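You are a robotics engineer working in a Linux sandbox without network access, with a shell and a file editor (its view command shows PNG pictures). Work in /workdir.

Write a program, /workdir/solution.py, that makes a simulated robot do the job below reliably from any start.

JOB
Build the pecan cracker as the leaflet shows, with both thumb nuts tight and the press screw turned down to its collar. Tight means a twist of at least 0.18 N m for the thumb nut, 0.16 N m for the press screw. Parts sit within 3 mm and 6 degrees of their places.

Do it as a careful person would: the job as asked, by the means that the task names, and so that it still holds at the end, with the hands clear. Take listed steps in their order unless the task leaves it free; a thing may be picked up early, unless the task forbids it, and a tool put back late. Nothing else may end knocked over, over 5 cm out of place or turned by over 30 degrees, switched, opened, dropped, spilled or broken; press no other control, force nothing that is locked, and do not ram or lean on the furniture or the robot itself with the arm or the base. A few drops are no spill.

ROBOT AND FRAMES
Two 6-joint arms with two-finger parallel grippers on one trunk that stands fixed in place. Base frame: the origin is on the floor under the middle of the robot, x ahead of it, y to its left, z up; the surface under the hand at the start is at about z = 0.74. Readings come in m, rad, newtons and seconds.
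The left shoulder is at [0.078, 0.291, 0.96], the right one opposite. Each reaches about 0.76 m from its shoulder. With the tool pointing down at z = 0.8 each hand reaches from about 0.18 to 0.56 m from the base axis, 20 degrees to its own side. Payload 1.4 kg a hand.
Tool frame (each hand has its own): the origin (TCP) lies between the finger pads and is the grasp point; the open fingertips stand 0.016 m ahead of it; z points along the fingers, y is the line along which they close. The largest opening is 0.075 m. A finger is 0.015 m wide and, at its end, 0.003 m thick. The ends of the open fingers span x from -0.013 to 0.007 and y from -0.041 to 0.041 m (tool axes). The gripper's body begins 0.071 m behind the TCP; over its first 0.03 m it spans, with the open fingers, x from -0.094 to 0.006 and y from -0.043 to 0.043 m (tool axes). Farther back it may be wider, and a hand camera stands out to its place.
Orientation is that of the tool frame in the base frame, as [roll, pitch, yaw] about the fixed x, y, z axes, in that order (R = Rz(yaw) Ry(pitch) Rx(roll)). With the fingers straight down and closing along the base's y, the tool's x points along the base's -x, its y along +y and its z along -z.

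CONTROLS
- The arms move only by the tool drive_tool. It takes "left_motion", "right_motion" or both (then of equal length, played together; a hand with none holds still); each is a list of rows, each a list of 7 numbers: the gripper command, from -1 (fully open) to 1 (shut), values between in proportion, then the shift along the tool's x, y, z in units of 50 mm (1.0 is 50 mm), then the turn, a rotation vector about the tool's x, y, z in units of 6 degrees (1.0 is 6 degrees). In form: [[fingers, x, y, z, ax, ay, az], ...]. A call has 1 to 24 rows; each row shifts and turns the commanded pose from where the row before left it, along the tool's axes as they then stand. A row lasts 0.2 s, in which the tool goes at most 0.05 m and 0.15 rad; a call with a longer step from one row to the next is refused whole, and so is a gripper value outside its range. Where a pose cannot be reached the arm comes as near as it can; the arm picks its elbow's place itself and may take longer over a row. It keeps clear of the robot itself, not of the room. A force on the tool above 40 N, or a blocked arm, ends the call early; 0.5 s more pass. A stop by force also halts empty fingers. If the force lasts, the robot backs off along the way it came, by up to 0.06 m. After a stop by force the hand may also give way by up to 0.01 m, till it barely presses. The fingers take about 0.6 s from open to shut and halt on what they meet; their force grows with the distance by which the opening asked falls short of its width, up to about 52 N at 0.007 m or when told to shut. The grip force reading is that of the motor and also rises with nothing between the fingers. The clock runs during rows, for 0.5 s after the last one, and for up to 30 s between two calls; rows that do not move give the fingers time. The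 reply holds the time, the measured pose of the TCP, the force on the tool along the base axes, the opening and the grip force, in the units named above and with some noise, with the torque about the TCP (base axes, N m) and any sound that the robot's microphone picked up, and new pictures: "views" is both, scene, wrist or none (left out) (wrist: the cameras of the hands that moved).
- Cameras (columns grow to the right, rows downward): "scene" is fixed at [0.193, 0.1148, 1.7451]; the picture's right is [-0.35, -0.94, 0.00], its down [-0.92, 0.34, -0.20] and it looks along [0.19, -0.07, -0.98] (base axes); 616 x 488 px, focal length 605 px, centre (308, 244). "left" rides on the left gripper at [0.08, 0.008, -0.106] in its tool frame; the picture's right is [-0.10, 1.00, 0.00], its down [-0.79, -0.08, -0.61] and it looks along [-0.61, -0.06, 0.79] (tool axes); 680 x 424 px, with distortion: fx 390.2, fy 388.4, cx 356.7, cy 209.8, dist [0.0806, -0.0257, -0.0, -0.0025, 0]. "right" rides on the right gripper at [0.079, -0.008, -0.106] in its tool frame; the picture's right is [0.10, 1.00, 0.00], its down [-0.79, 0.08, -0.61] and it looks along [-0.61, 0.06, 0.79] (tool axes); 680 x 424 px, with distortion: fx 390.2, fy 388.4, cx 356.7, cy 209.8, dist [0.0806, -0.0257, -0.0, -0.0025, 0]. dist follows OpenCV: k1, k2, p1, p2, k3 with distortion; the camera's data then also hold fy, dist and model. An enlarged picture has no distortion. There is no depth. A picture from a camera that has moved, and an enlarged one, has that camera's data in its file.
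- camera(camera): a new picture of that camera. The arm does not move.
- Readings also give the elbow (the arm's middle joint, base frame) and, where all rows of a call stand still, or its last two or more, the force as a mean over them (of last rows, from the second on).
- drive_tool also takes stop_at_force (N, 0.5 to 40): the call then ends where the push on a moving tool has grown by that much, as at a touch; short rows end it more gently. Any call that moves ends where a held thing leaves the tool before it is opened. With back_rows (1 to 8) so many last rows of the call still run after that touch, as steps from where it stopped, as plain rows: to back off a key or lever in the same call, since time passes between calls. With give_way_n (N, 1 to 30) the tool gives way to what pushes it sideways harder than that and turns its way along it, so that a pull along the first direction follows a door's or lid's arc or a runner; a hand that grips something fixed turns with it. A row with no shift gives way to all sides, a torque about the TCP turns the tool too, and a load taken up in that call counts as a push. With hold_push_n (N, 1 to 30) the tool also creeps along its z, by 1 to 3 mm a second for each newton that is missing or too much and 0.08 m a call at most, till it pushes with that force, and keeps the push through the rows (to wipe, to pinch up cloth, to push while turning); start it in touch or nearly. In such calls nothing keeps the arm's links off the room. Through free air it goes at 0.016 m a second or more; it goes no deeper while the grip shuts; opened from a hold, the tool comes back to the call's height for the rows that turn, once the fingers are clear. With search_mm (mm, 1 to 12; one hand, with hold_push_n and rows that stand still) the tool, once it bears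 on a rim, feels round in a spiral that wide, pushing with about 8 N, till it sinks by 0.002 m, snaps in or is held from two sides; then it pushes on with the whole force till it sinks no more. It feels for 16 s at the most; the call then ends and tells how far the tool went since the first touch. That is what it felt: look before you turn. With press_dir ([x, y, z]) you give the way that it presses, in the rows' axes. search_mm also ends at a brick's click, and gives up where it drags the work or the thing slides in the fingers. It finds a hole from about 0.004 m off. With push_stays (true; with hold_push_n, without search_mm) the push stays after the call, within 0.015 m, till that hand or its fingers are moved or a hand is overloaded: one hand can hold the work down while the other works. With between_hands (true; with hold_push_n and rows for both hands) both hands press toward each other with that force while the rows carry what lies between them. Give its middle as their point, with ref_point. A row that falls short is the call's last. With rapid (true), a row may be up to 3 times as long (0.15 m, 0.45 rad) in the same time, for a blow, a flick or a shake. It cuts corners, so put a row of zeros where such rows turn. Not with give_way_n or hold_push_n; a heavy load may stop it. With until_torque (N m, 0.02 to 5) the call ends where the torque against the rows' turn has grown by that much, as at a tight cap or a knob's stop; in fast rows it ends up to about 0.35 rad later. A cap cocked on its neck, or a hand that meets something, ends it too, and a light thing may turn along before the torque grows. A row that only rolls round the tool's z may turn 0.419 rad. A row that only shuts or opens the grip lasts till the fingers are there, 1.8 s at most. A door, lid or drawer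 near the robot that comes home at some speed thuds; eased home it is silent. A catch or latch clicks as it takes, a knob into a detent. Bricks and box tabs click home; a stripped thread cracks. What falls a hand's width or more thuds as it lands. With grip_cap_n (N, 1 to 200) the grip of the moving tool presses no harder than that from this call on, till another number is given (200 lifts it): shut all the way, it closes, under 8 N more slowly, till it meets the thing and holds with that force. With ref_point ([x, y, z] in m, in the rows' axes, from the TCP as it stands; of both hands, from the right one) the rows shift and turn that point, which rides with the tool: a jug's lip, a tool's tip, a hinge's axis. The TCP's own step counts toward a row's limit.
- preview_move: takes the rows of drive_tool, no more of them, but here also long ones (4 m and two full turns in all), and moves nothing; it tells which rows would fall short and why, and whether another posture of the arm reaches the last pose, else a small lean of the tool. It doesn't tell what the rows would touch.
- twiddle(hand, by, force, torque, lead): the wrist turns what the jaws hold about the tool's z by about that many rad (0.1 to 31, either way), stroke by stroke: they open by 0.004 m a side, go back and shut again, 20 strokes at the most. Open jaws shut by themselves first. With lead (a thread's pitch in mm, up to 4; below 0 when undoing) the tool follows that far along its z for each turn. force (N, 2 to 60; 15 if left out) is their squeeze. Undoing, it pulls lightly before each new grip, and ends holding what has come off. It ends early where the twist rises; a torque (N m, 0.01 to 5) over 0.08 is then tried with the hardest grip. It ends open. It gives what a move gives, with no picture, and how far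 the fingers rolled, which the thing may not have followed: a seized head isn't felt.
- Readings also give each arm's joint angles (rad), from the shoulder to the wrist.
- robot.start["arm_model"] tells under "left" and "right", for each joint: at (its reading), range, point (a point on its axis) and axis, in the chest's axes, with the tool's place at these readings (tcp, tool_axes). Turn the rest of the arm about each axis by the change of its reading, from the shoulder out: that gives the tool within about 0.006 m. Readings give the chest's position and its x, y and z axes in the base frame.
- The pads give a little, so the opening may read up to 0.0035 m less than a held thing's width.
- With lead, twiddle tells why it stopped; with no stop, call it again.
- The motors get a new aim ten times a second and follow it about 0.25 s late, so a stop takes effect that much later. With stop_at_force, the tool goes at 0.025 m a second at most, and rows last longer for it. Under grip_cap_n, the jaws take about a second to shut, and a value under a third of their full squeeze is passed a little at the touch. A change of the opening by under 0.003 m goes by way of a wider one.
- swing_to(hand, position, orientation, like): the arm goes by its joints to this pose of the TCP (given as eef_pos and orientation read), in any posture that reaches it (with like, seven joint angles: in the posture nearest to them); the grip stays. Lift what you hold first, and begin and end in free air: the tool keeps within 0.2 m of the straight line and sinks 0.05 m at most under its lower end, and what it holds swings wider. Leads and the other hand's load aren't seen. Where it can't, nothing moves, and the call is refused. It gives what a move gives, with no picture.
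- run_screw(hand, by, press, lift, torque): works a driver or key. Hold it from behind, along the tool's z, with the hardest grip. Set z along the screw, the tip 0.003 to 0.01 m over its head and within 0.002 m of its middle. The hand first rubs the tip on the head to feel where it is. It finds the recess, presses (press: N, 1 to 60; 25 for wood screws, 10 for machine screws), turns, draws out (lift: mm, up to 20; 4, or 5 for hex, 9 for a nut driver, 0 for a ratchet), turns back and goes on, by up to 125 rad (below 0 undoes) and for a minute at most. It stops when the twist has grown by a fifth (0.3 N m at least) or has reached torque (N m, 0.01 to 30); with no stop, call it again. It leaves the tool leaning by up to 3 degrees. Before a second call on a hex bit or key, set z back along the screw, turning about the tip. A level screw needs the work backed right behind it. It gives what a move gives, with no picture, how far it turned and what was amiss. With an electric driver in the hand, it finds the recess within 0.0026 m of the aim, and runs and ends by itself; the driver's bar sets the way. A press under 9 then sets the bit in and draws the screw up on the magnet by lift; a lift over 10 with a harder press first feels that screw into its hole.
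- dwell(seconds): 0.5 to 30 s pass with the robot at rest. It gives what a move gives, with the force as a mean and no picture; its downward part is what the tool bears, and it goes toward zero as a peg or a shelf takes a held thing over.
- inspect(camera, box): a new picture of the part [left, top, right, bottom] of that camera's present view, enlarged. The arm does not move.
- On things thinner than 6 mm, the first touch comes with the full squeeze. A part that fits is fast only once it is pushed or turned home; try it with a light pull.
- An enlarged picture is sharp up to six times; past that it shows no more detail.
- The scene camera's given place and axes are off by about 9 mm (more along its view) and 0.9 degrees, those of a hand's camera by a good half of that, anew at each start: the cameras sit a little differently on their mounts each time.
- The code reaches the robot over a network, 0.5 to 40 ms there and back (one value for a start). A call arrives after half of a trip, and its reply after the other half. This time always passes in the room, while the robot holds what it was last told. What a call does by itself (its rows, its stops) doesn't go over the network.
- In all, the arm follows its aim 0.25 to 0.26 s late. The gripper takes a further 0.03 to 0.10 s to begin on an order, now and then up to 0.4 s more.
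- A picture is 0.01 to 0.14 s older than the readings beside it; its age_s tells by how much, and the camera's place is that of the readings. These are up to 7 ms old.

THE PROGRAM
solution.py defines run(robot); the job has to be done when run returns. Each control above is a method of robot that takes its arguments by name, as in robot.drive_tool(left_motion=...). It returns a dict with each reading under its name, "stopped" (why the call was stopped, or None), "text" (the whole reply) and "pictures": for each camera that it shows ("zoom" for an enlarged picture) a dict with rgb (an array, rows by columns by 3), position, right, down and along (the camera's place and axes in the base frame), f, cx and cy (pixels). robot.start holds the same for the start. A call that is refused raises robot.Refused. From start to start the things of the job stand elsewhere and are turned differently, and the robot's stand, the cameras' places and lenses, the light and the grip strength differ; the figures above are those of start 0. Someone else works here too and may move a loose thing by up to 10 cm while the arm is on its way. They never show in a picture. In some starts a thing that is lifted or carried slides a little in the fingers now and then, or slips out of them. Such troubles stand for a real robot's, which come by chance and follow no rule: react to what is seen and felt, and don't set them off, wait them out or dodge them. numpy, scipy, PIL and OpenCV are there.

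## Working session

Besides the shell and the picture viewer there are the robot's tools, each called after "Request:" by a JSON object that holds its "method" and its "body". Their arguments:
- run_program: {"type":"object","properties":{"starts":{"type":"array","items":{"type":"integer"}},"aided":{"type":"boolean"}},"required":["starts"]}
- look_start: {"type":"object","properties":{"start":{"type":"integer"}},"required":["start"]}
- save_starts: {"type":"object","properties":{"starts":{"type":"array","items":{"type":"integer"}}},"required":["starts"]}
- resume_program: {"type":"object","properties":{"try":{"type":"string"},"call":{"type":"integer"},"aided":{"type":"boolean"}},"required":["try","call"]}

Start 0 reads:
clock: 0.0
left_eef_pos: [0.292, 0.1656, 0.995]
left_orientation: [3.133, 0.009, 3.128]
left_contact_force: [-0.2, 0.4, 0.6]
left_torque: [0.03, 0.0, 0.01]
left_gripper_width: 0.075
left_gripper_force: 0.1
left_joint angles: [0.461, 0.129, 0.0, 1.627, 1.382, 1.583, 0.449]
left_elbow: [0.1095, 0.2743, 1.2216]
right_eef_pos: [0.2685, -0.0546, 0.9628]
right_orientation: [-3.131, 0.012, -3.127]
right_contact_force: [-1.0, -0.5, -0.2]
right_torque: [-0.01, -0.03, 0.0]
right_gripper_width: 0.0748
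right_gripper_force: 0.0
right_joint angles: [0.78, 0.309, 0.0, 1.534, 1.299, 1.587, 0.764]
right_elbow: [0.1311, -0.2315, 1.2115]
chest position: [-0.0001, 0.0001, 0.9602]
chest axes: [[1.0, 0.0, 0.0], [0.0, 1.0, 0.0], [0.0, 0.0, 1.0]]
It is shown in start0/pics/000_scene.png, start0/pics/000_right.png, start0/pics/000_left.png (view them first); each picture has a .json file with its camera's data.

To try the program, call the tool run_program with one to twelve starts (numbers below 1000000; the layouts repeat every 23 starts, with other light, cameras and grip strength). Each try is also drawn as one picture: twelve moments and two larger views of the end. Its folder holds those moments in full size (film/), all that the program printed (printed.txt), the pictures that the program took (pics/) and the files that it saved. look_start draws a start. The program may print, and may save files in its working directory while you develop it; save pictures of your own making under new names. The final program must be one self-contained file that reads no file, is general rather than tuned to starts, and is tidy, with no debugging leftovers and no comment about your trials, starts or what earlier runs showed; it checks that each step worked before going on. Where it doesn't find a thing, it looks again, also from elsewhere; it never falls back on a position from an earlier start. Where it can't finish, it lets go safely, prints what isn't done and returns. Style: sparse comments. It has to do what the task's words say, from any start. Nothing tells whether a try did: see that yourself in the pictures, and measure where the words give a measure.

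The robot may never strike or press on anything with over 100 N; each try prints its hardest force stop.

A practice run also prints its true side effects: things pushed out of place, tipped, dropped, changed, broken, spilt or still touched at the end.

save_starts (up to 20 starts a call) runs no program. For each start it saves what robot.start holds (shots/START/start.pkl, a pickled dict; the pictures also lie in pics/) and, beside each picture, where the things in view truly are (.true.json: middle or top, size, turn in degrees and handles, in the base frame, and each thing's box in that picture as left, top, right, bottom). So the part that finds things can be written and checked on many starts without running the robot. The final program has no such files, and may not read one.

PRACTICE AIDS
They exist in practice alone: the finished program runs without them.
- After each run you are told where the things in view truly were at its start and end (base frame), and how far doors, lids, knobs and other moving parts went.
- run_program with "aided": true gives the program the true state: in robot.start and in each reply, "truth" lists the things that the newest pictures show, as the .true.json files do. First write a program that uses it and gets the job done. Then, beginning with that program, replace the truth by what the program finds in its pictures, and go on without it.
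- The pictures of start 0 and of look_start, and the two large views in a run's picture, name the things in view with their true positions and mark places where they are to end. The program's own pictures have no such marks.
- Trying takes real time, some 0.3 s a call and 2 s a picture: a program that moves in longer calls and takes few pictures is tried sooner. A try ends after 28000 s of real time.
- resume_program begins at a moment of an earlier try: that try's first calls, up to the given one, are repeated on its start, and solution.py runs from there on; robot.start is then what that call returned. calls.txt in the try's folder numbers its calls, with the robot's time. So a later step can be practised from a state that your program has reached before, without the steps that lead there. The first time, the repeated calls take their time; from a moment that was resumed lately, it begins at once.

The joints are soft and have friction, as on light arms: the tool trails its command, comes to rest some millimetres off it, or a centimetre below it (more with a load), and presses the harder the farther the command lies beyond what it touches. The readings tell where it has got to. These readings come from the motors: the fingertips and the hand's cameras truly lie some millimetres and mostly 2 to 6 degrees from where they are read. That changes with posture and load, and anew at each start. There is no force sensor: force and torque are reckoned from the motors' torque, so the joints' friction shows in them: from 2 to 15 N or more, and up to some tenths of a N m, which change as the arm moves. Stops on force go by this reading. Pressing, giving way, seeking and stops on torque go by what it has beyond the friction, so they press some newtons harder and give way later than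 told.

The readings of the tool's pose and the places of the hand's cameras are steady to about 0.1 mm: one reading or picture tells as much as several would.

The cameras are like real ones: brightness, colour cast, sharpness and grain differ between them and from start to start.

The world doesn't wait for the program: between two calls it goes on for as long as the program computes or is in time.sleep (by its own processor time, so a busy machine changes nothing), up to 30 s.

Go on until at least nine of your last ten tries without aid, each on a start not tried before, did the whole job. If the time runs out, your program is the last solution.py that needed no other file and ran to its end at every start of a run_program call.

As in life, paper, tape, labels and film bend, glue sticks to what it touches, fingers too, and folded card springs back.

```bash
cd /workdir; ls -laR . | head -50; cat start0/pics/*.json; nproc; free -g; python3 -V; python3 -c "import cv2, scipy, numpy; print(cv2.__version__, scipy.__version__, numpy.__version__)"; pip list 2>/dev/null
```

```text
.:
total 16
drwxr-xr-x  4 agent agent 4096 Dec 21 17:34 .
drwxr-xr-x 22 root  root  4096 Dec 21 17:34 ..
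drwxr-xr-x  2 agent agent 4096 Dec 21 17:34 pics
drwxr-xr-x  3 agent agent 4096 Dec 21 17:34 start0

./pics:
total 8
drwxr-xr-x 2 agent agent 4096 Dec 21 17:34 .
drwxr-xr-x 4 agent agent 4096 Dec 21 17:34 ..

./start0:
total 12
drwxr-xr-x 3 agent agent 4096 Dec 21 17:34 .
drwxr-xr-x 4 agent agent 4096 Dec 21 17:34 ..
drwxr-xr-x 2 agent agent 4096 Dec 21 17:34 pics

./start0/pics:
total 1096
drwxr-xr-x 2 agent agent   4096 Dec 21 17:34 .
drwxr-xr-x 3 agent agent   4096 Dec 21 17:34 ..
-rw-r--r-- 1 agent agent    273 Jan  1  1970 000_left.json
-rw-r--r-- 1 agent agent 331828 Jan  1  1970 000_left.png
-rw-r--r-- 1 agent agent    276 Jan  1  1970 000_right.json
-rw-r--r-- 1 agent agent 335183 Jan  1  1970 000_right.png
-rw-r--r-- 1 agent agent    198 Jan  1  1970 000_scene.json
-rw-r--r-- 1 agent agent 427288 Jan  1  1970 000_scene.png
{"position": [0.2117, 0.1729, 1.1006], "right": [0.111, 0.9938, 0.01], "down": [0.7816, -0.0934, 0.6167], "along": [0.6138, -0.0607, -0.7872], "f": 390.2, "cx": 356.7, "cy": 209.8, "fy": 388.4, "dist": [0.0806, -0.0257, -0.0, -0.0025, 0], "model": "radial", "age_s": 0.074}{"position": [0.1886, -0.0619, 1.0696], "right": [-0.1124, 0.9936, -0.011], "down": [0.7801, 0.0951, 0.6184], "along": [0.6155, 0.0609, -0.7858], "f": 390.2, "cx": 356.7, "cy": 209.8, "fy": 388.4, "dist": [0.0806, -0.0257, -0.0, -0.0025, 0], "model": "radial", "age_s": 0.097}{"position": [0.193, 0.1148, 1.7451], "right": [-0.3507, -0.9365, 0.0], "down": [-0.9175, 0.3436, -0.2006], "along": [0.1879, -0.0703, -0.9797], "f": 605.1, "cx": 308.0, "cy": 244.0, "age_s": 0.087}2
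               total        used        free      shared  buff/cache   available
Mem:               3           0           3           0           0           3
Swap:              0           0           0
Python 3.13.15
4.12.0 1.16.1 2.3.5
```

View /workdir/start0/pics/000_scene.png

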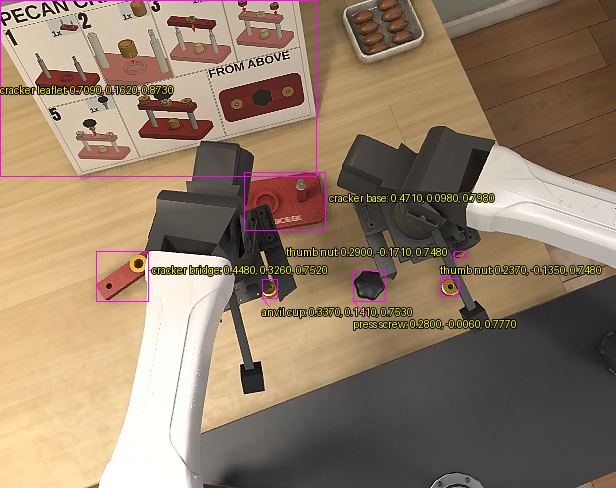

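View /workdir/start0/pics/000_right.png

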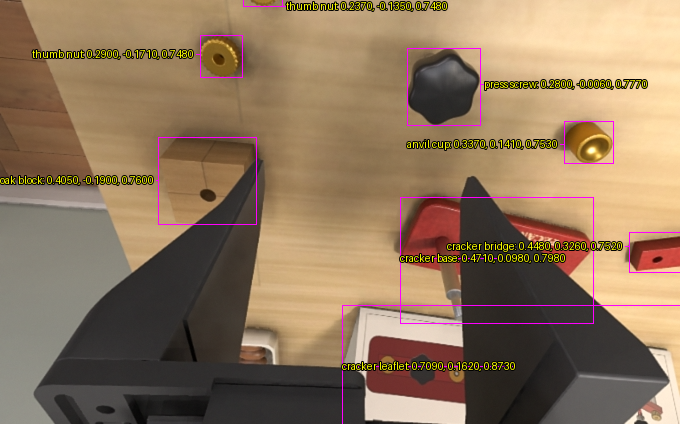

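View /workdir/start0/pics/000_left.png

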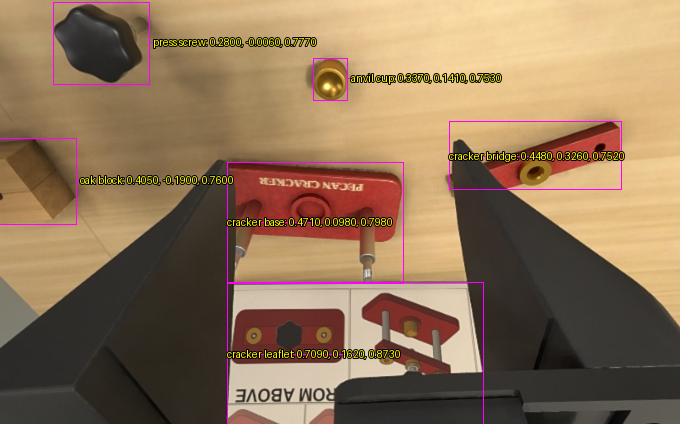

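Request:
{"method": "save_starts", "body": {"starts": [0,1,2,3,4,5,6,7,8,9,10,11]}}

```text
shots/0: start.pkl, pics/000_scene.true.json, pics/000_right.true.json, pics/000_left.true.json
shots/1: start.pkl, pics/000_scene.true.json, pics/000_right.true.json, pics/000_left.true.json
shots/2: start.pkl, pics/000_scene.true.json, pics/000_right.true.json, pics/000_left.true.json
shots/3: start.pkl, pics/000_scene.true.json, pics/000_right.true.json, pics/000_left.true.json
shots/4: start.pkl, pics/000_scene.true.json, pics/000_right.true.json, pics/000_left.true.json
shots/5: start.pkl, pics/000_scene.true.json, pics/000_right.true.json, pics/000_left.true.json
shots/6: start.pkl, pics/000_scene.true.json, pics/000_right.true.json, pics/000_left.true.json
shots/7: start.pkl, pics/000_scene.true.json, pics/000_right.true.json, pics/000_left.true.json
shots/8: start.pkl, pics/000_scene.true.json, pics/000_right.true.json, pics/000_left.true.json
shots/9: start.pkl, pics/000_scene.true.json, pics/000_right.true.json, pics/000_left.true.json
shots/10: start.pkl, pics/000_scene.true.json, pics/000_right.true.json, pics/000_left.true.json
shots/11: start.pkl, pics/000_scene.true.json, pics/000_right.true.json, pics/000_left.true.json
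```

```bash
cd /workdir; cat > solution.py <<'E'
import numpy as np
def run(robot):
    s=robot.start
    for k,v in s.items():
        if k!='pictures': print(k, repr(v))
    for k,v in s['pictures'].items():
        print(k,{a:b for a,b in v.items() if a!='rgb'})
    r=robot.inspect(camera='scene',box=[0,0,330,180])
    print(r['text'])
    r=robot.inspect(camera='scene',box=[0,0,170,100])
    r=robot.inspect(camera='scene',box=[150,0,320,100])
    r=robot.inspect(camera='scene',box=[40,80,210,180])
    r=robot.inspect(camera='scene',box=[170,50,330,150])
    print(r.keys())
    print({a:b for a,b in r['pictures']['zoom'].items() if a!='rgb'}, r['pictures']['zoom']['rgb'].shape)
E
```

```text
(no output)
```

Request:
{"method": "run_program", "body": {"starts": [0], "aided": true}}

```text
start 0: the program ran to its end; ended at 0 s after 5 calls; force stops 0; side effects: none; picture: runs/002_start0/film.png
truly, at the start (base frame, m): cracker base middle [0.471, 0.098, 0.798], turned -101.0 degrees; anvil cup middle [0.337, 0.141, 0.753], turned 105.0 degrees; cracker bridge middle [0.448, 0.326, 0.752], turned 106.0 degrees; thumb nut middle [0.237, -0.135, 0.748], turned -167.0 degrees; thumb nut middle [0.29, -0.171, 0.748], turned -50.0 degrees; press screw middle [0.28, -0.006, 0.777], turned 147.0 degrees; oak block middle [0.405, -0.19, 0.76], turned -90.0 degrees; cracker leaflet middle [0.709, 0.162, 0.873], turned -96.0 degrees
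truly, at the end (base frame, m): cracker base middle [0.471, 0.098, 0.798], turned -101.0 degrees; anvil cup middle [0.337, 0.141, 0.753], turned 105.0 degrees; cracker bridge middle [0.448, 0.326, 0.752], turned 106.0 degrees; thumb nut middle [0.237, -0.135, 0.748], turned -167.0 degrees; thumb nut middle [0.29, -0.171, 0.748], turned -50.0 degrees; press screw middle [0.28, -0.006, 0.777], turned 147.0 degrees; oak block middle [0.405, -0.19, 0.76], turned -90.0 degrees; cracker leaflet middle [0.709, 0.162, 0.873], turned -96.0 degrees
0.2757], [0.3696, 0.146, 0.2019], [0.3345, 0.1639, 0.1664]], 'axis': [[0.0, 0.0, -1.0], [0.4453, 0.8954, 0.0], [0.0, 0.0, 0.0], [0.4453, 0.8954, 0.0], [0.4453, 0.8954, 0.0], [0.8954, -0.4453, 0.0044], [-0.0092, -0.0087, 0.9999]], 'slides': [False, False, False, False, False, False, False], 'tcp': [0.2918, 0.1657, 0.035], 'tool_axes': [[-0.9999, 0.0135, -0.0091], [0.0134, 0.9999, 0.0088], [0.0092, 0.0087, -0.9999]]}, 'right': {'at': [0.77946, 0.3084, 0.0, 1.53397, 1.29818, 1.58633, 0.76463], 'range': [[-2.58309, 3.01942], [-1.53589, 2.05949], [0.0, 0.0], [0.03491, 3.05433], [-1.53589, 1.53589], [0.03491, 3.10669], [-2.05949, 2.05949]], 'point': [[0.06, -0.3, -0.0409], [0.0742, -0.2859, 0.0], [0.0742, -0.2859, 0.0], [0.1312, -0.2296, 0.2515], [0.3105, -0.0524, 0.2436], [0.3387, -0.0246, 0.1696], [0.311, -0.0527, 0.1343]], 'axis': [[0.0, 0.0, 1.0], [-0.7029, 0.7113, 0.0], [0.0, 0.0, 0.0], [-0.7029, 0.7113, 0.0], [-0.7029, 0.7113, 0.0], [-0.7113, -0.7029, -0.0009], [0.0116, -0.0103, -0.9999]], 'slides': [False, False, False, False, False, False, False], 'tcp': [0.2685, -0.0547, 0.0028], 'tool_axes': [[-0.9998, -0.0148, -0.0114], [-0.0147, 0.9998, -0.0105], [0.0116, -0.0103, -0.9999]]}}
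scene {'position': array([0.193 , 0.1148, 1.7451]), 'right': array([-0.3507, -0.9365,  0.    ]), 'down': array([-0.9175,  0.3436, -0.2006]), 'along': array([ 0.1879, -0.0703, -0.9797]), 'f': 605.1, 'cx': 308.0, 'cy': 244.0, 'age_s': 0.087}
right {'position': array([ 0.1886, -0.0619,  1.0696]), 'right': array([-0.1124,  0.9936, -0.011 ]), 'down': array([0.7801, 0.0951, 0.6184]), 'along': array([ 0.6155,  0.0609, -0.7858]), 'f': 390.2, 'cx': 356.7, 'cy': 209.8, 'fy': 388.4, 'dist': array([ 0.0806, -0.0257, -0.    , -0.0025,  0.    ]), 'model': 'radial', 'age_s': 0.097}
left {'position': array([0.2117, 0.1729, 1.1006]), 'right': array([0.111 , 0.9938, 0.01  ]), 'down': array([ 0.7816, -0.0934,  0.6167]), 'along': array([ 0.6138, -0.0607, -0.7872]), 'f': 390.2, 'cx': 356.7, 'cy': 209.8, 'fy': 388.4, 'dist': array([ 0.0806, -0.0257, -0.    , -0.0025,  0.    ]), 'model': 'radial', 'age_s': 0.074}
1.87 times; it has an f, cx and cy of its own
dict_keys(['stopped', 'text', '3.85 times; it has an f, cx and cy of its own', 'truth', 'pictures'])
{'position': array([0.193 , 0.1148, 1.7451]), 'right': array([-0.3507, -0.9365,  0.    ]), 'down': array([-0.9175,  0.3436, -0.2006]), 'along': array([ 0.1879, -0.0703, -0.9797]), 'f': 2329.6, 'cx': 531.3, 'cy': 798.4, 'age_s': 0.09} (488, 616, 3)
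```

```bash
cd /workdir; ls -R runs; cat runs/002_start0/printed.txt | cut -c1-6000; cat shots/0/pics/000_scene.true.json
```

```text
runs:
002_start0

runs/002_start0:
calls.txt
film
film.png
pics
printed.txt
solution.py

runs/002_start0/film:
00_0s.png
01_0s.png
02_0s.png
03_0s.png
04_0s.png
05_0s.png
06_0s.png
07_0s.png
08_0s.png
09_0s.png
10_0s.png
11_0s.png

runs/002_start0/pics:
000_left.json
000_left.png
000_right.json
000_right.png
000_scene.json
000_scene.png
001_zoom.json
001_zoom.png
002_zoom.json
002_zoom.png
003_zoom.json
003_zoom.png
004_zoom.json
004_zoom.png
005_zoom.json
005_zoom.png
stopped None
text 'clock: 0.0\nleft_eef_pos: [0.292, 0.1656, 0.995]\nleft_orientation: [3.133, 0.009, 3.128]\nleft_contact_force: [-0.2, 0.4, 0.6]\nleft_torque: [0.03, 0.0, 0.01]\nleft_gripper_width: 0.075\nleft_gripper_force: 0.1\nleft_joint angles: [0.461, 0.129, 0.0, 1.627, 1.382, 1.583, 0.449]\nleft_elbow: [0.1095, 0.2743, 1.2216]\nright_eef_pos: [0.2685, -0.0546, 0.9628]\nright_orientation: [-3.131, 0.012, -3.127]\nright_contact_force: [-1.0, -0.5, -0.2]\nright_torque: [-0.01, -0.03, 0.0]\nright_gripper_width: 0.0748\nright_gripper_force: 0.0\nright_joint angles: [0.78, 0.309, 0.0, 1.534, 1.299, 1.587, 0.764]\nright_elbow: [0.1311, -0.2315, 1.2115]\nchest position: [-0.0001, 0.0001, 0.9602]\nchest axes: [[1.0, 0.0, 0.0], [0.0, 1.0, 0.0], [0.0, 0.0, 1.0]]'
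clock 0.0
left_eef_pos [0.292, 0.1656, 0.995]
left_orientation [3.133, 0.009, 3.128]
left_contact_force [-0.2, 0.4, 0.6]
left_torque [0.03, 0.0, 0.01]
left_gripper_width 0.075
left_gripper_force 0.1
left_joint angles [0.461, 0.129, 0.0, 1.627, 1.382, 1.583, 0.449]
left_elbow [0.1095, 0.2743, 1.2216]
right_eef_pos [0.2685, -0.0546, 0.9628]
right_orientation [-3.131, 0.012, -3.127]
right_contact_force [-1.0, -0.5, -0.2]
right_torque [-0.01, -0.03, 0.0]
right_gripper_width 0.0748
right_gripper_force 0.0
right_joint angles [0.78, 0.309, 0.0, 1.534, 1.299, 1.587, 0.764]
right_elbow [0.1311, -0.2315, 1.2115]
chest position [-0.0001, 0.0001, 0.9602]
chest axes [[1.0, 0.0, 0.0], [0.0, 1.0, 0.0], [0.0, 0.0, 1.0]]
truth [{'name': 'cracker base', 'centre': [0.471, 0.098, 0.798], 'size': [0.19, 0.088, 0.117], 'yaw': -101.0, 'tilt': 0, 'foot_top_z': [0.74, 0.857]}, {'name': 'anvil cup', 'centre': [0.337, 0.141, 0.753], 'size': [0.028, 0.028, 0.026], 'yaw': 105.0, 'tilt': 0, 'foot_top_z': [0.74, 0.766]}, {'name': 'cracker bridge', 'centre': [0.448, 0.326, 0.752], 'size': [0.154, 0.03, 0.024], 'yaw': 106.0, 'tilt': 0, 'foot_top_z': [0.74, 0.764]}, {'name': 'thumb nut', 'centre': [0.237, -0.135, 0.748], 'size': [0.028, 0.028, 0.017], 'yaw': -167.0, 'tilt': 0, 'foot_top_z': [0.74, 0.757]}, {'name': 'thumb nut', 'centre': [0.29, -0.171, 0.748], 'size': [0.028, 0.028, 0.017], 'yaw': -50.0, 'tilt': 0, 'foot_top_z': [0.74, 0.757]}, {'name': 'press screw', 'centre': [0.28, -0.006, 0.777], 'size': [0.047, 0.047, 0.075], 'yaw': 147.0, 'tilt': 0, 'foot_top_z': [0.74, 0.815]}, {'name': 'oak block', 'centre': [0.405, -0.19, 0.76], 'size': [0.07, 0.07, 0.04], 'yaw': -90.0, 'tilt': 0, 'foot_top_z': [0.74, 0.78]}, {'name': 'cracker leaflet', 'centre': [0.709, 0.162, 0.873], 'size': [0.42, 0.193, 0.265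], 'yaw': -96.0, 'tilt': 0, 'foot_top_z': [0.74, 1.005]}]
arm_model {'left': {'at': [0.46147, 0.1295, 0.0, 1.6263, 1.38143, 1.58266, 0.44803], 'range': [[-2.58309, 3.01942], [-1.53589, 2.05949], [0.0, 0.0], [0.03491, 3.05433], [-1.53589, 1.53589], [0.03491, 3.10669], [-2.05949, 2.05949]], 'point': [[0.06, 0.3, -0.0409], [0.0779, 0.2911, 0.0], [0.0779, 0.2911, 0.0], [0.1084, 0.2759, 0.2618], [0.3339, 0.1637, 0.2757], [0.3696, 0.146, 0.2019], [0.3345, 0.1639, 0.1664]], 'axis': [[0.0, 0.0, -1.0], [0.4453, 0.8954, 0.0], [0.0, 0.0, 0.0], [0.4453, 0.8954, 0.0], [0.4453, 0.8954, 0.0], [0.8954, -0.4453, 0.0044], [-0.0092, -0.0087, 0.9999]], 'slides': [False, False, False, False, False, False, False], 'tcp': [0.2918, 0.1657, 0.035], 'tool_axes': [[-0.9999, 0.0135, -0.0091], [0.0134, 0.9999, 0.0088], [0.0092, 0.0087, -0.9999]]}, 'right': {'at': [0.77946, 0.3084, 0.0, 1.53397, 1.29818, 1.58633, 0.76463], 'range': [[-2.58309, 3.01942], [-1.53589, 2.05949], [0.0, 0.0], [0.03491, 3.05433], [-1.53589, 1.53589], [0.03491, 3.10669], [-2.05949, 2.05949]], 'point': [[0.06, -0.3, -0.0409], [0.0742, -0.2859, 0.0], [0.0742, -0.2859, 0.0], [0.1312, -0.2296, 0.2515], [0.3105, -0.0524, 0.2436], [0.3387, -0.0246, 0.1696], [0.311, -0.0527, 0.1343]], 'axis': [[0.0, 0.0, 1.0], [-0.7029, 0.7113, 0.0], [0.0, 0.0, 0.0], [-0.7029, 0.7113, 0.0], [-0.7029, 0.7113, 0.0], [-0.7113, -0.7029, -0.0009], [0.0116, -0.0103, -0.9999]], 'slides': [False, False, False, False, False, False, False], 'tcp': [0.2685, -0.0547, 0.0028], 'tool_axes': [[-0.9998, -0.0148, -0.0114], [-0.0147, 0.9998, -0.0105], [0.0116, -0.0103, -0.9999]]}}
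scene {'position': array([0.193 , 0.1148, 1.7451]), 'right': array([-0.3507, -0.9365,  0.    ]), 'down': array([-0.9175,  0.3436, -0.2006]), 'along': array([ 0.1879, -0.0703, -0.9797]), 'f': 605.1, 'cx': 308.0, 'cy': 244.0, 'age_s': 0.087}
right {'position': array([ 0.1886, -0.0619,  1.0696]), 'right': array([-0.1124,  0.9936, -0.011 ]), 'down': array([0.7801, 0.0951, 0.6184]), 'along': array([ 0.6155,  0.0609, -0.7858]), 'f': 390.2, 'cx': 356.7, 'cy': 209.8, 'fy': 388.4, 'dist': array([ 0.0806, -0.0257, -0.    , -0.0025,  0.    ]), 'model': 'radial', 'age_s': 0.097}
left {'position': array([0.2117, 0.1729, 1.1006]), 'right': array([0.111 , 0.9938, 0.01  ]), 'down': array([ 0.7816, -0.0934,  0.6167]), 'along': array([ 0.6138, -0.0607, -0.7872]), 'f': 390.2, 'cx': 356.7, 'cy': 209.8, 'fy': 388.4, 'dist': array([ 0.0806, -0.0257, -0.    , -0.0025,  0.    ]), 'model': 'radial', 'age_s': 0.074}
1.87 times; it has an f, cx and cy of its own
dict_keys(['stopped', 'text', '3.85 times; it has an f, cx and cy of its own', 'truth', 'pictures'])
{'position': array([0.193 , 0.1148, 1.7451]), 'right': array([-0.3507, -0.9365,  0.    ]), 'down': array([-0.9175,  0.3436, -0.2006]), 'along': array([ 0.1879, -0.0703, -0.9797]), 'f': 2329.6, 'cx': 531.3, 'cy': 798.4, 'age_s': 0.09} (488, 616, 3)
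{"time_s": 0.0, "things": [{"name": "cracker base", "centre": [0.471, 0.098, 0.798], "size": [0.19, 0.088, 0.117], "yaw": -101.0, "tilt": 0, "foot_top_z": [0.74, 0.857], "box": [244, 172, 325, 230]}, {"name": "anvil cup", "centre": [0.337, 0.141, 0.753], "size": [0.028, 0.028, 0.026], "yaw": 105.0, "tilt": 0, "foot_top_z": [0.74, 0.766], "box": [262, 279, 277, 298]}, {"name": "cracker bridge", "centre": [0.448, 0.326, 0.752], "size": [0.154, 0.03, 0.024], "yaw": 106.0, "tilt": 0, "foot_top_z": [0.74, 0.764], "box": [96, 251, 148, 301]}, {"name": "thumb nut", "centre": [0.237, -0.135, 0.748], "size": [0.028, 0.028, 0.017], "yaw": -167.0, "tilt": 0, "foot_top_z": [0.74, 0.757], "box": [440, 278, 458, 296]}, {"name": "thumb nut", "centre": [0.29, -0.171, 0.748], "size": [0.028, 0.028, 0.017], "yaw": -50.0, "tilt": 0, "foot_top_z": [0.74, 0.757], "box": [454, 251, 466, 258]}, {"name": "press screw", "centre": [0.28, -0.006, 0.777], "size": [0.047, 0.047, 0.075], "yaw": 147.0, "tilt": 0, "foot_top_z": [0.74, 0.815], "box": [353, 270, 385, 301]}, {"name": "oak block", "centre": [0.405, -0.19, 0.76], "size": [0.07, 0.07, 0.04], "yaw": -90.0, "tilt": 0, "foot_top_z": [0.74, 0.78]}, {"name": "cracker leaflet", "centre": [0.709, 0.162, 0.873], "size": [0.42, 0.193, 0.265], "yaw": -96.0, "tilt": 0, "foot_top_z": [0.74, 1.005], "box": [0, 0, 316, 176]}]}
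```

View /workdir/runs/002_start0/pics/001_zoom.png

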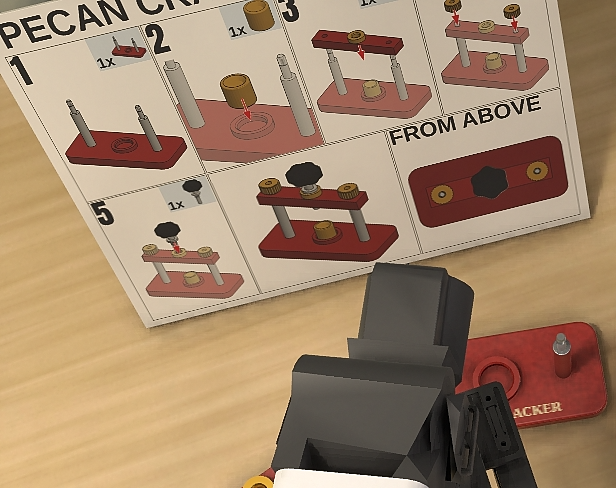

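View /workdir/runs/002_start0/pics/002_zoom.png

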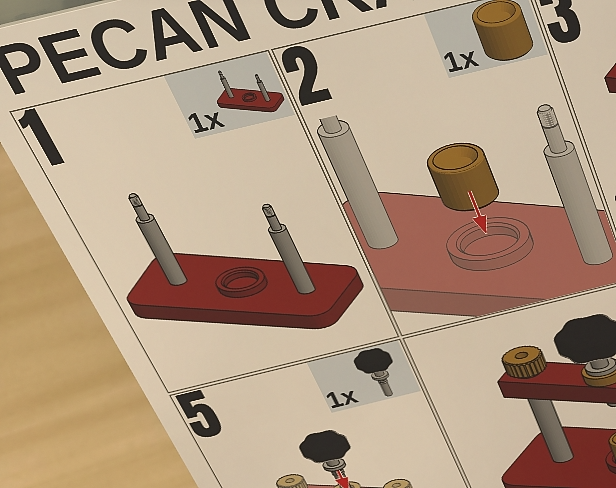

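View /workdir/runs/002_start0/pics/003_zoom.png

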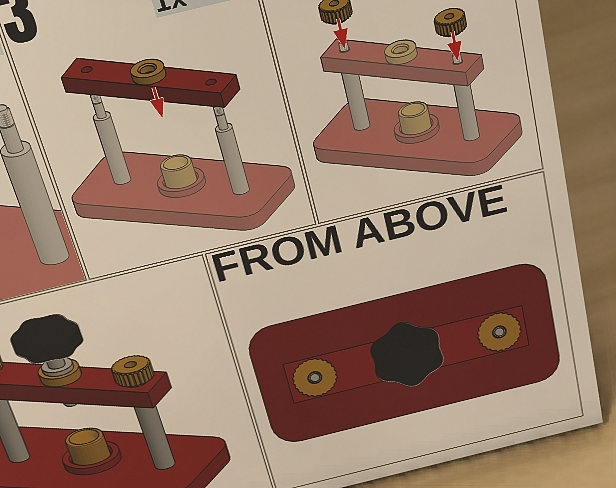

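View /workdir/runs/002_start0/pics/004_zoom.png

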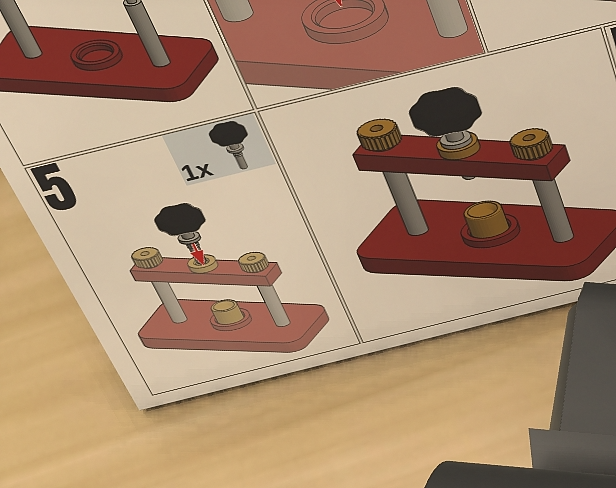

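View /workdir/runs/002_start0/film.png

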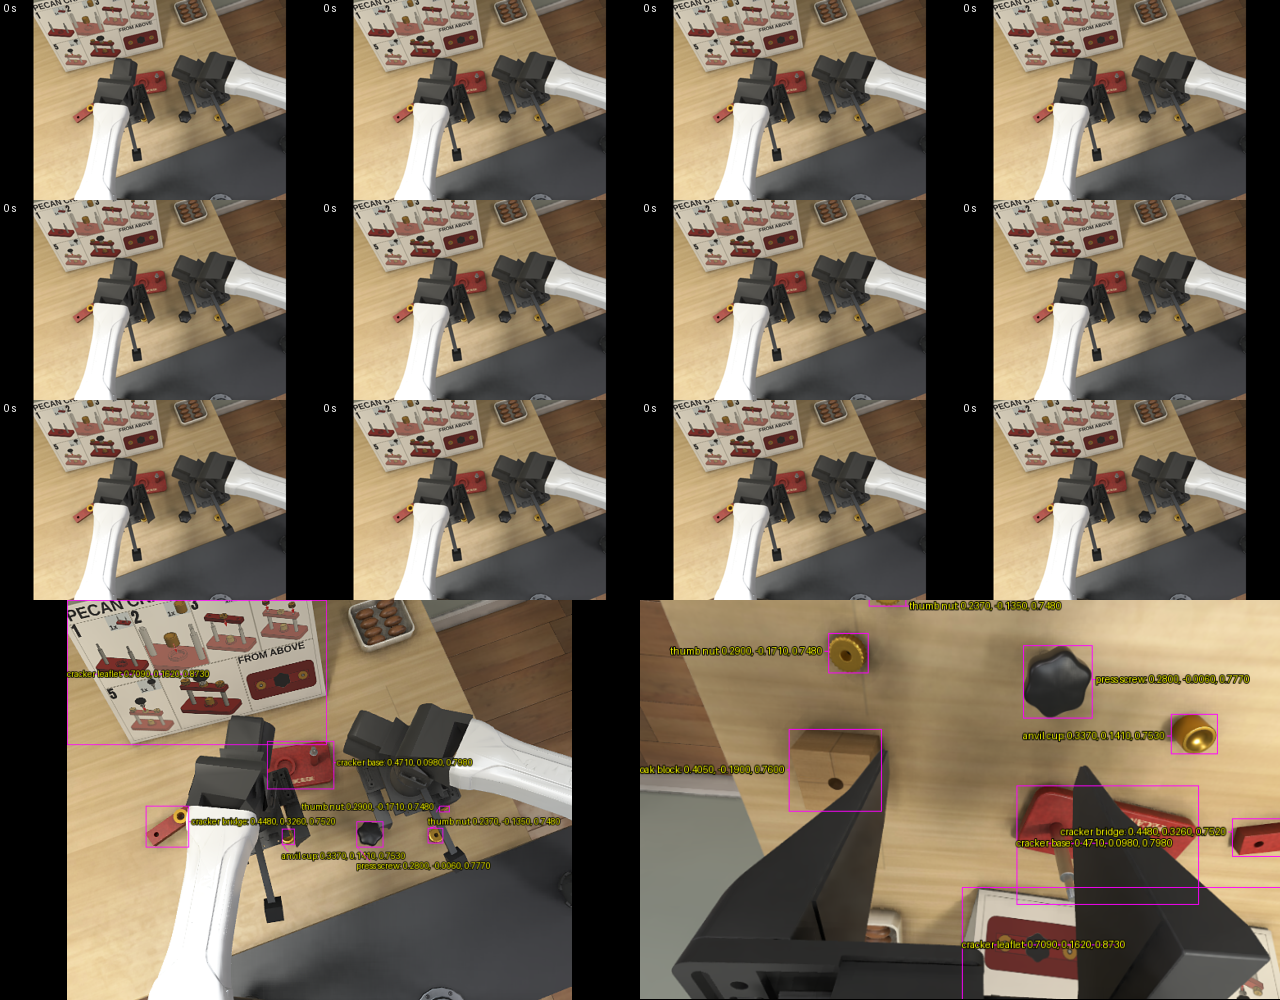

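```bash
cd /workdir; cat > /tmp/m.py <<'E'
import pickle, json, numpy as np
from PIL import Image
ims=[]
for s in range(12):
    d=pickle.load(open(f'shots/{s}/start.pkl','rb'))
    ims.append(d['pictures']['scene']['rgb'])
    T={}
    for c in ['scene','left','right']:
        for t in json.load(open(f'shots/{s}/pics/000_{c}.true.json'))['things']:
            T[(t['name'],tuple(t['centre']))]=t
    print('---',s, d['left_eef_pos'], d['right_eef_pos'], d['pictures']['scene']['position'], d['pictures']['scene']['along'], d['pictures']['scene']['f'], d['chest position'])
    for k,t in sorted(T.items()): print('  ',t['name'],t['centre'],t['size'],t['yaw'],t['tilt'],t['foot_top_z'])
for j in range(2):
    Image.fromarray(np.vstack([np.hstack(ims[j*6+i*3:j*6+i*3+3]) for i in range(2)])).save(f'/tmp/m{j}.png')
E
python3 /tmp/m.py
```

```text
--- 0 [0.292, 0.1656, 0.995] [0.2685, -0.0546, 0.9628] [0.193  0.1148 1.7451] [ 0.1879 -0.0703 -0.9797] 605.1 [-0.0001, 0.0001, 0.9602]
   anvil cup [0.337, 0.141, 0.753] [0.028, 0.028, 0.026] 105.0 0 [0.74, 0.766]
   cracker base [0.471, 0.098, 0.798] [0.19, 0.088, 0.117] -101.0 0 [0.74, 0.857]
   cracker bridge [0.448, 0.326, 0.752] [0.154, 0.03, 0.024] 106.0 0 [0.74, 0.764]
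   cracker leaflet [0.709, 0.162, 0.873] [0.42, 0.193, 0.265] -96.0 0 [0.74, 1.005]
   oak block [0.405, -0.19, 0.76] [0.07, 0.07, 0.04] -90.0 0 [0.74, 0.78]
   press screw [0.28, -0.006, 0.777] [0.047, 0.047, 0.075] 147.0 0 [0.74, 0.815]
   thumb nut [0.237, -0.135, 0.748] [0.028, 0.028, 0.017] -167.0 0 [0.74, 0.757]
   thumb nut [0.29, -0.171, 0.748] [0.028, 0.028, 0.017] -50.0 0 [0.74, 0.757]
--- 1 [0.2851, 0.1736, 1.0245] [0.3201, -0.0853, 0.9635] [0.2301 0.7411 1.3574] [ 0.1722 -0.7795 -0.6022] 555.6 [0.0, 0.0001, 0.96]
   anvil cup [0.264, 0.042, 0.753] [0.028, 0.028, 0.026] -116.0 0 [0.74, 0.766]
   cracker base [0.429, 0.037, 0.798] [0.19, 0.088, 0.117] -81.0 0 [0.74, 0.857]
   cracker bridge [0.37, 0.296, 0.752] [0.154, 0.03, 0.024] 139.0 0 [0.74, 0.764]
   cracker leaflet [0.655, 0.137, 0.873] [0.42, 0.193, 0.265] -98.0 0 [0.74, 1.005]
   oak block [0.455, -0.24, 0.76] [0.07, 0.07, 0.04] -90.0 0 [0.74, 0.78]
   press screw [0.602, -0.138, 0.777] [0.047, 0.047, 0.075] 137.0 0 [0.74, 0.815]
   thumb nut [0.294, -0.026, 0.748] [0.028, 0.028, 0.017] -89.0 0 [0.74, 0.757]
   thumb nut [0.322, -0.232, 0.748] [0.028, 0.028, 0.017] 67.0 0 [0.74, 0.757]
--- 2 [0.2406, 0.3527, 0.9624] [0.2686, 0.0126, 0.9649] [0.1698 0.0553 1.7847] [ 0.242   0.199  -0.9497] 512.4 [0.0, 0.0001, 0.9601]
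   anvil cup [0.499, 0.467, 0.753] [0.028, 0.028, 0.026] -67.0 0 [0.74, 0.766]
   cracker base [0.449, 0.243, 0.798] [0.19, 0.088, 0.117] 12.0 0 [0.74, 0.857]
   cracker bridge [0.319, 0.405, 0.752] [0.154, 0.03, 0.024] 2.0 0 [0.74, 0.764]
   oak block [0.455, -0.09, 0.76] [0.07, 0.07, 0.04] -90.0 0 [0.74, 0.78]
   press screw [0.5, 0.104, 0.777] [0.047, 0.047, 0.075] -18.0 0 [0.74, 0.815]
   thumb nut [0.273, -0.125, 0.748] [0.028, 0.028, 0.017] 2.0 0 [0.74, 0.757]
   thumb nut [0.343, 0.135, 0.748] [0.028, 0.028, 0.017] 100.0 0 [0.74, 0.757]
--- 3 [0.2971, 0.1541, 0.9633] [0.267, -0.0696, 0.9945] [0.0528 0.185  1.7357] [ 0.3424 -0.1422 -0.9287] 670.4 [0.0002, 0.0, 0.9601]
   anvil cup [0.201, 0.083, 0.753] [0.028, 0.028, 0.026] 128.0 0 [0.74, 0.766]
   cracker base [0.376, -0.011, 0.798] [0.19, 0.088, 0.117] -49.0 0 [0.74, 0.857]
   cracker bridge [0.443, 0.168, 0.752] [0.154, 0.03, 0.024] -139.0 0 [0.74, 0.764]
   cracker leaflet [0.639, 0.132, 0.873] [0.42, 0.193, 0.265] -87.0 0 [0.74, 1.005]
   oak block [0.405, -0.24, 0.76] [0.07, 0.07, 0.04] -90.0 0 [0.74, 0.78]
   press screw [0.217, -0.194, 0.777] [0.047, 0.047, 0.075] 120.0 0 [0.74, 0.815]
   thumb nut [0.205, -0.056, 0.748] [0.028, 0.028, 0.017] 88.0 0 [0.74, 0.757]
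   thumb nut [0.526, -0.187, 0.748] [0.028, 0.028, 0.017] -115.0 0 [0.74, 0.757]
--- 4 [0.2807, 0.1858, 1.0081] [0.268, -0.0248, 0.9651] [ 0.1961 -0.7577  1.7193] [ 0.1767  0.6593 -0.7308] 670.4 [-0.0, 0.0002, 0.9599]
   anvil cup [0.317, 0.085, 0.753] [0.028, 0.028, 0.026] 41.0 0 [0.74, 0.766]
   cracker base [0.467, 0.049, 0.798] [0.19, 0.088, 0.117] 50.0 0 [0.74, 0.857]
   cracker bridge [0.392, 0.349, 0.752] [0.154, 0.03, 0.024] 2.0 0 [0.74, 0.764]
   oak block [0.455, -0.19, 0.76] [0.07, 0.07, 0.04] -90.0 0 [0.74, 0.78]
   press screw [0.587, -0.167, 0.777] [0.047, 0.047, 0.075] 9.0 0 [0.74, 0.815]
   thumb nut [0.294, -0.161, 0.748] [0.028, 0.028, 0.017] 122.0 0 [0.74, 0.757]
   thumb nut [0.303, 0.008, 0.748] [0.028, 0.028, 0.017] 111.0 0 [0.74, 0.757]
--- 5 [0.3004, 0.1489, 0.9637] [0.338, -0.2022, 0.9633] [ 0.2754 -0.2526  1.6934] [ 0.0989  0.2631 -0.9597] 575.2 [0.0001, 0.0, 0.9601]
   anvil cup [0.25, -0.007, 0.753] [0.028, 0.028, 0.026] 28.0 0 [0.74, 0.766]
   cracker base [0.395, -0.087, 0.798] [0.19, 0.088, 0.117] 80.0 0 [0.74, 0.857]
   cracker bridge [0.346, 0.166, 0.752] [0.154, 0.03, 0.024] -17.0 0 [0.74, 0.764]
   cracker leaflet [0.714, 0.05, 0.873] [0.42, 0.193, 0.265] -75.0 0 [0.74, 1.005]
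   oak block [0.405, -0.24, 0.76] [0.07, 0.07, 0.04] -90.0 0 [0.74, 0.78]
   press screw [0.458, -0.339, 0.777] [0.047, 0.047, 0.075] 47.0 0 [0.74, 0.815]
   square dish [0.705, -0.255, 0.754] [0.12, 0.105, 0.028] -90.0 0 [0.74, 0.768]
   thumb nut [0.218, -0.071, 0.748] [0.028, 0.028, 0.017] 73.0 0 [0.74, 0.757]
   thumb nut [0.499, -0.059, 0.748] [0.028, 0.028, 0.017] 92.0 0 [0.74, 0.757]
   whole pecan [0.668, -0.229, 0.755] [0.021, 0.021, 0.044] -4.0 91 [0.741, 0.768]
   whole pecan [0.674, -0.281, 0.754] [0.021, 0.021, 0.044] 177.0 91 [0.74, 0.769]
   whole pecan [0.689, -0.231, 0.754] [0.021, 0.021, 0.044] 2.0 91 [0.74, 0.769]
   whole pecan [0.698, -0.281, 0.754] [0.021, 0.021, 0.044] 177.0 91 [0.74, 0.769]
   whole pecan [0.712, -0.231, 0.754] [0.021, 0.021, 0.044] 3.0 91 [0.74, 0.769]
   whole pecan [0.721, -0.279, 0.754] [0.021, 0.021, 0.044] -177.0 91 [0.74, 0.769]
   whole pecan [0.735, -0.229, 0.754] [0.021, 0.021, 0.044] -3.0 91 [0.74, 0.769]
--- 6 [0.2854, 0.1718, 1.0045] [0.2612, -0.0682, 1.0167] [0.1389 0.0498 2.0406] [ 0.295   0.0293 -0.9551] 670.4 [-0.0001, 0.0002, 0.96]
   anvil cup [0.357, 0.019, 0.753] [0.028, 0.028, 0.026] 15.0 0 [0.74, 0.766]
   cracker base [0.497, 0.086, 0.798] [0.19, 0.088, 0.117] 57.0 0 [0.74, 0.857]
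   cracker bridge [0.424, 0.336, 0.752] [0.154, 0.03, 0.024] -83.0 0 [0.74, 0.764]
   oak block [0.505, -0.14, 0.76] [0.07, 0.07, 0.04] -90.0 0 [0.74, 0.78]
   press screw [0.429, -0.219, 0.777] [0.047, 0.047, 0.075] -178.0 0 [0.74, 0.815]
   thumb nut [0.315, 0.085, 0.748] [0.028, 0.028, 0.017] -169.0 0 [0.74, 0.757]
   thumb nut [0.599, -0.059, 0.748] [0.028, 0.028, 0.017] 93.0 0 [0.74, 0.757]
--- 7 [0.311, 0.2424, 1.0219] [0.2989, -0.3949, 0.9587] [ 0.2096 -0.1477  1.7629] [ 0.1978  0.1621 -0.9667] 512.1 [-0.0001, 0.0001, 0.96]
   anvil cup [0.321, 0.367, 0.753] [0.028, 0.028, 0.026] -103.0 0 [0.74, 0.766]
   cracker base [0.43, 0.136, 0.798] [0.19, 0.088, 0.117] -44.0 0 [0.74, 0.857]
   cracker bridge [0.486, 0.356, 0.752] [0.154, 0.03, 0.024] 13.0 0 [0.74, 0.764]
   oak block [0.455, -0.19, 0.76] [0.07, 0.07, 0.04] -90.0 0 [0.74, 0.78]
   press screw [0.479, -0.102, 0.777] [0.047, 0.047, 0.075] -20.0 0 [0.74, 0.815]
   thumb nut [0.363, -0.096, 0.748] [0.028, 0.028, 0.017] -58.0 0 [0.74, 0.757]
   thumb nut [0.512, -0.017, 0.748] [0.028, 0.028, 0.017] -163.0 0 [0.74, 0.757]
--- 8 [0.3177, 0.2398, 1.0275] [0.263, -0.0769, 0.9995] [0.0303 0.3344 2.0225] [ 0.3099 -0.1903 -0.9315] 670.4 [0.0, -0.0001, 0.9601]
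   anvil cup [0.453, 0.41, 0.753] [0.028, 0.028, 0.026] 97.0 0 [0.74, 0.766]
   cracker base [0.505, 0.046, 0.798] [0.19, 0.088, 0.117] -53.0 0 [0.74, 0.857]
   cracker bridge [0.504, 0.312, 0.752] [0.154, 0.03, 0.024] 0.0 0 [0.74, 0.764]
   oak block [0.393, -0.124, 0.76] [0.07, 0.07, 0.04] -82.0 0 [0.74, 0.78]
   press screw [0.343, -0.102, 0.777] [0.047, 0.047, 0.075] 148.0 0 [0.74, 0.815]
   thumb nut [0.272, -0.236, 0.748] [0.028, 0.028, 0.017] 123.0 0 [0.74, 0.757]
   thumb nut [0.373, -0.032, 0.748] [0.028, 0.028, 0.017] 140.0 0 [0.74, 0.757]
--- 9 [0.2652, 0.0533, 0.9658] [0.3377, -0.206, 0.9636] [0.0273 0.0512 1.7297] [ 0.2697 -0.02   -0.9627] 575.1 [0.0, 0.0001, 0.9602]
   anvil cup [0.235, 0.005, 0.753] [0.028, 0.028, 0.026] -166.0 0 [0.74, 0.766]
   cracker base [0.413, -0.032, 0.798] [0.19, 0.088, 0.117] -64.0 0 [0.74, 0.857]
   cracker bridge [0.275, 0.139, 0.752] [0.154, 0.03, 0.024] 102.0 0 [0.74, 0.764]
   cracker leaflet [0.65, 0.049, 0.873] [0.42, 0.193, 0.265] -97.0 0 [0.74, 1.005]
   oak block [0.455, -0.29, 0.76] [0.07, 0.07, 0.04] -90.0 0 [0.74, 0.78]
   press screw [0.35, -0.244, 0.777] [0.047, 0.047, 0.075] -13.0 0 [0.74, 0.815]
   thumb nut [0.276, -0.155, 0.748] [0.028, 0.028, 0.017] -3.0 0 [0.74, 0.757]
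   thumb nut [0.421, -0.357, 0.748] [0.028, 0.028, 0.017] -94.0 0 [0.74, 0.757]
   whole pecan [0.718, -0.279, 0.755] [0.021, 0.021, 0.044] -4.0 91 [0.741, 0.768]
--- 10 [0.32, 0.2313, 0.9626] [0.3222, -0.0923, 0.9629] [ 0.0961 -0.063   1.7227] [ 0.292   0.2055 -0.9341] 477.6 [-0.0002, 0.0002, 0.96]
   anvil cup [0.333, 0.142, 0.753] [0.028, 0.028, 0.026] -158.0 0 [0.74, 0.766]
   cracker base [0.51, 0.033, 0.798] [0.19, 0.088, 0.117] 155.0 0 [0.74, 0.857]
   cracker bridge [0.46, 0.231, 0.752] [0.154, 0.03, 0.024] -130.0 0 [0.74, 0.764]
   oak block [0.455, -0.14, 0.76] [0.07, 0.07, 0.04] -90.0 0 [0.74, 0.78]
   press screw [0.55, -0.095, 0.777] [0.047, 0.047, 0.075] 111.0 0 [0.74, 0.815]
   thumb nut [0.239, -0.118, 0.748] [0.028, 0.028, 0.017] 75.0 0 [0.74, 0.757]
   thumb nut [0.309, -0.062, 0.748] [0.028, 0.028, 0.017] 56.0 0 [0.74, 0.757]
   whole pecan [0.718, -0.129, 0.755] [0.021, 0.021, 0.044] -4.0 91 [0.741, 0.768]
--- 11 [0.3039, 0.3836, 0.9614] [0.3043, -0.2513, 1.0101] [0.2633 0.1661 1.7978] [ 0.2002 -0.2582 -0.9451] 476.0 [-0.0001, 0.0, 0.96]
   anvil cup [0.647, 0.156, 0.753] [0.028, 0.028, 0.026] -119.0 0 [0.74, 0.766]
   berry sprig [0.588, 0.606, 0.786] [0.042, 0.042, 0.076] -90.0 0 [0.748, 0.824]
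   cracker base [0.393, -0.139, 0.798] [0.19, 0.088, 0.117] -177.0 0 [0.74, 0.857]
   cracker bridge [0.607, -0.032, 0.752] [0.154, 0.03, 0.024] -58.0 0 [0.74, 0.764]
   oak block [0.505, -0.29, 0.76] [0.07, 0.07, 0.04] -90.0 0 [0.74, 0.78]
   press screw [0.65, -0.168, 0.777] [0.047, 0.047, 0.075] -41.0 0 [0.74, 0.815]
   thumb nut [0.29, -0.31, 0.748] [0.028, 0.028, 0.017] -112.0 0 [0.74, 0.757]
   thumb nut [0.409, -0.348, 0.748] [0.028, 0.028, 0.017] 18.0 0 [0.74, 0.757]
```

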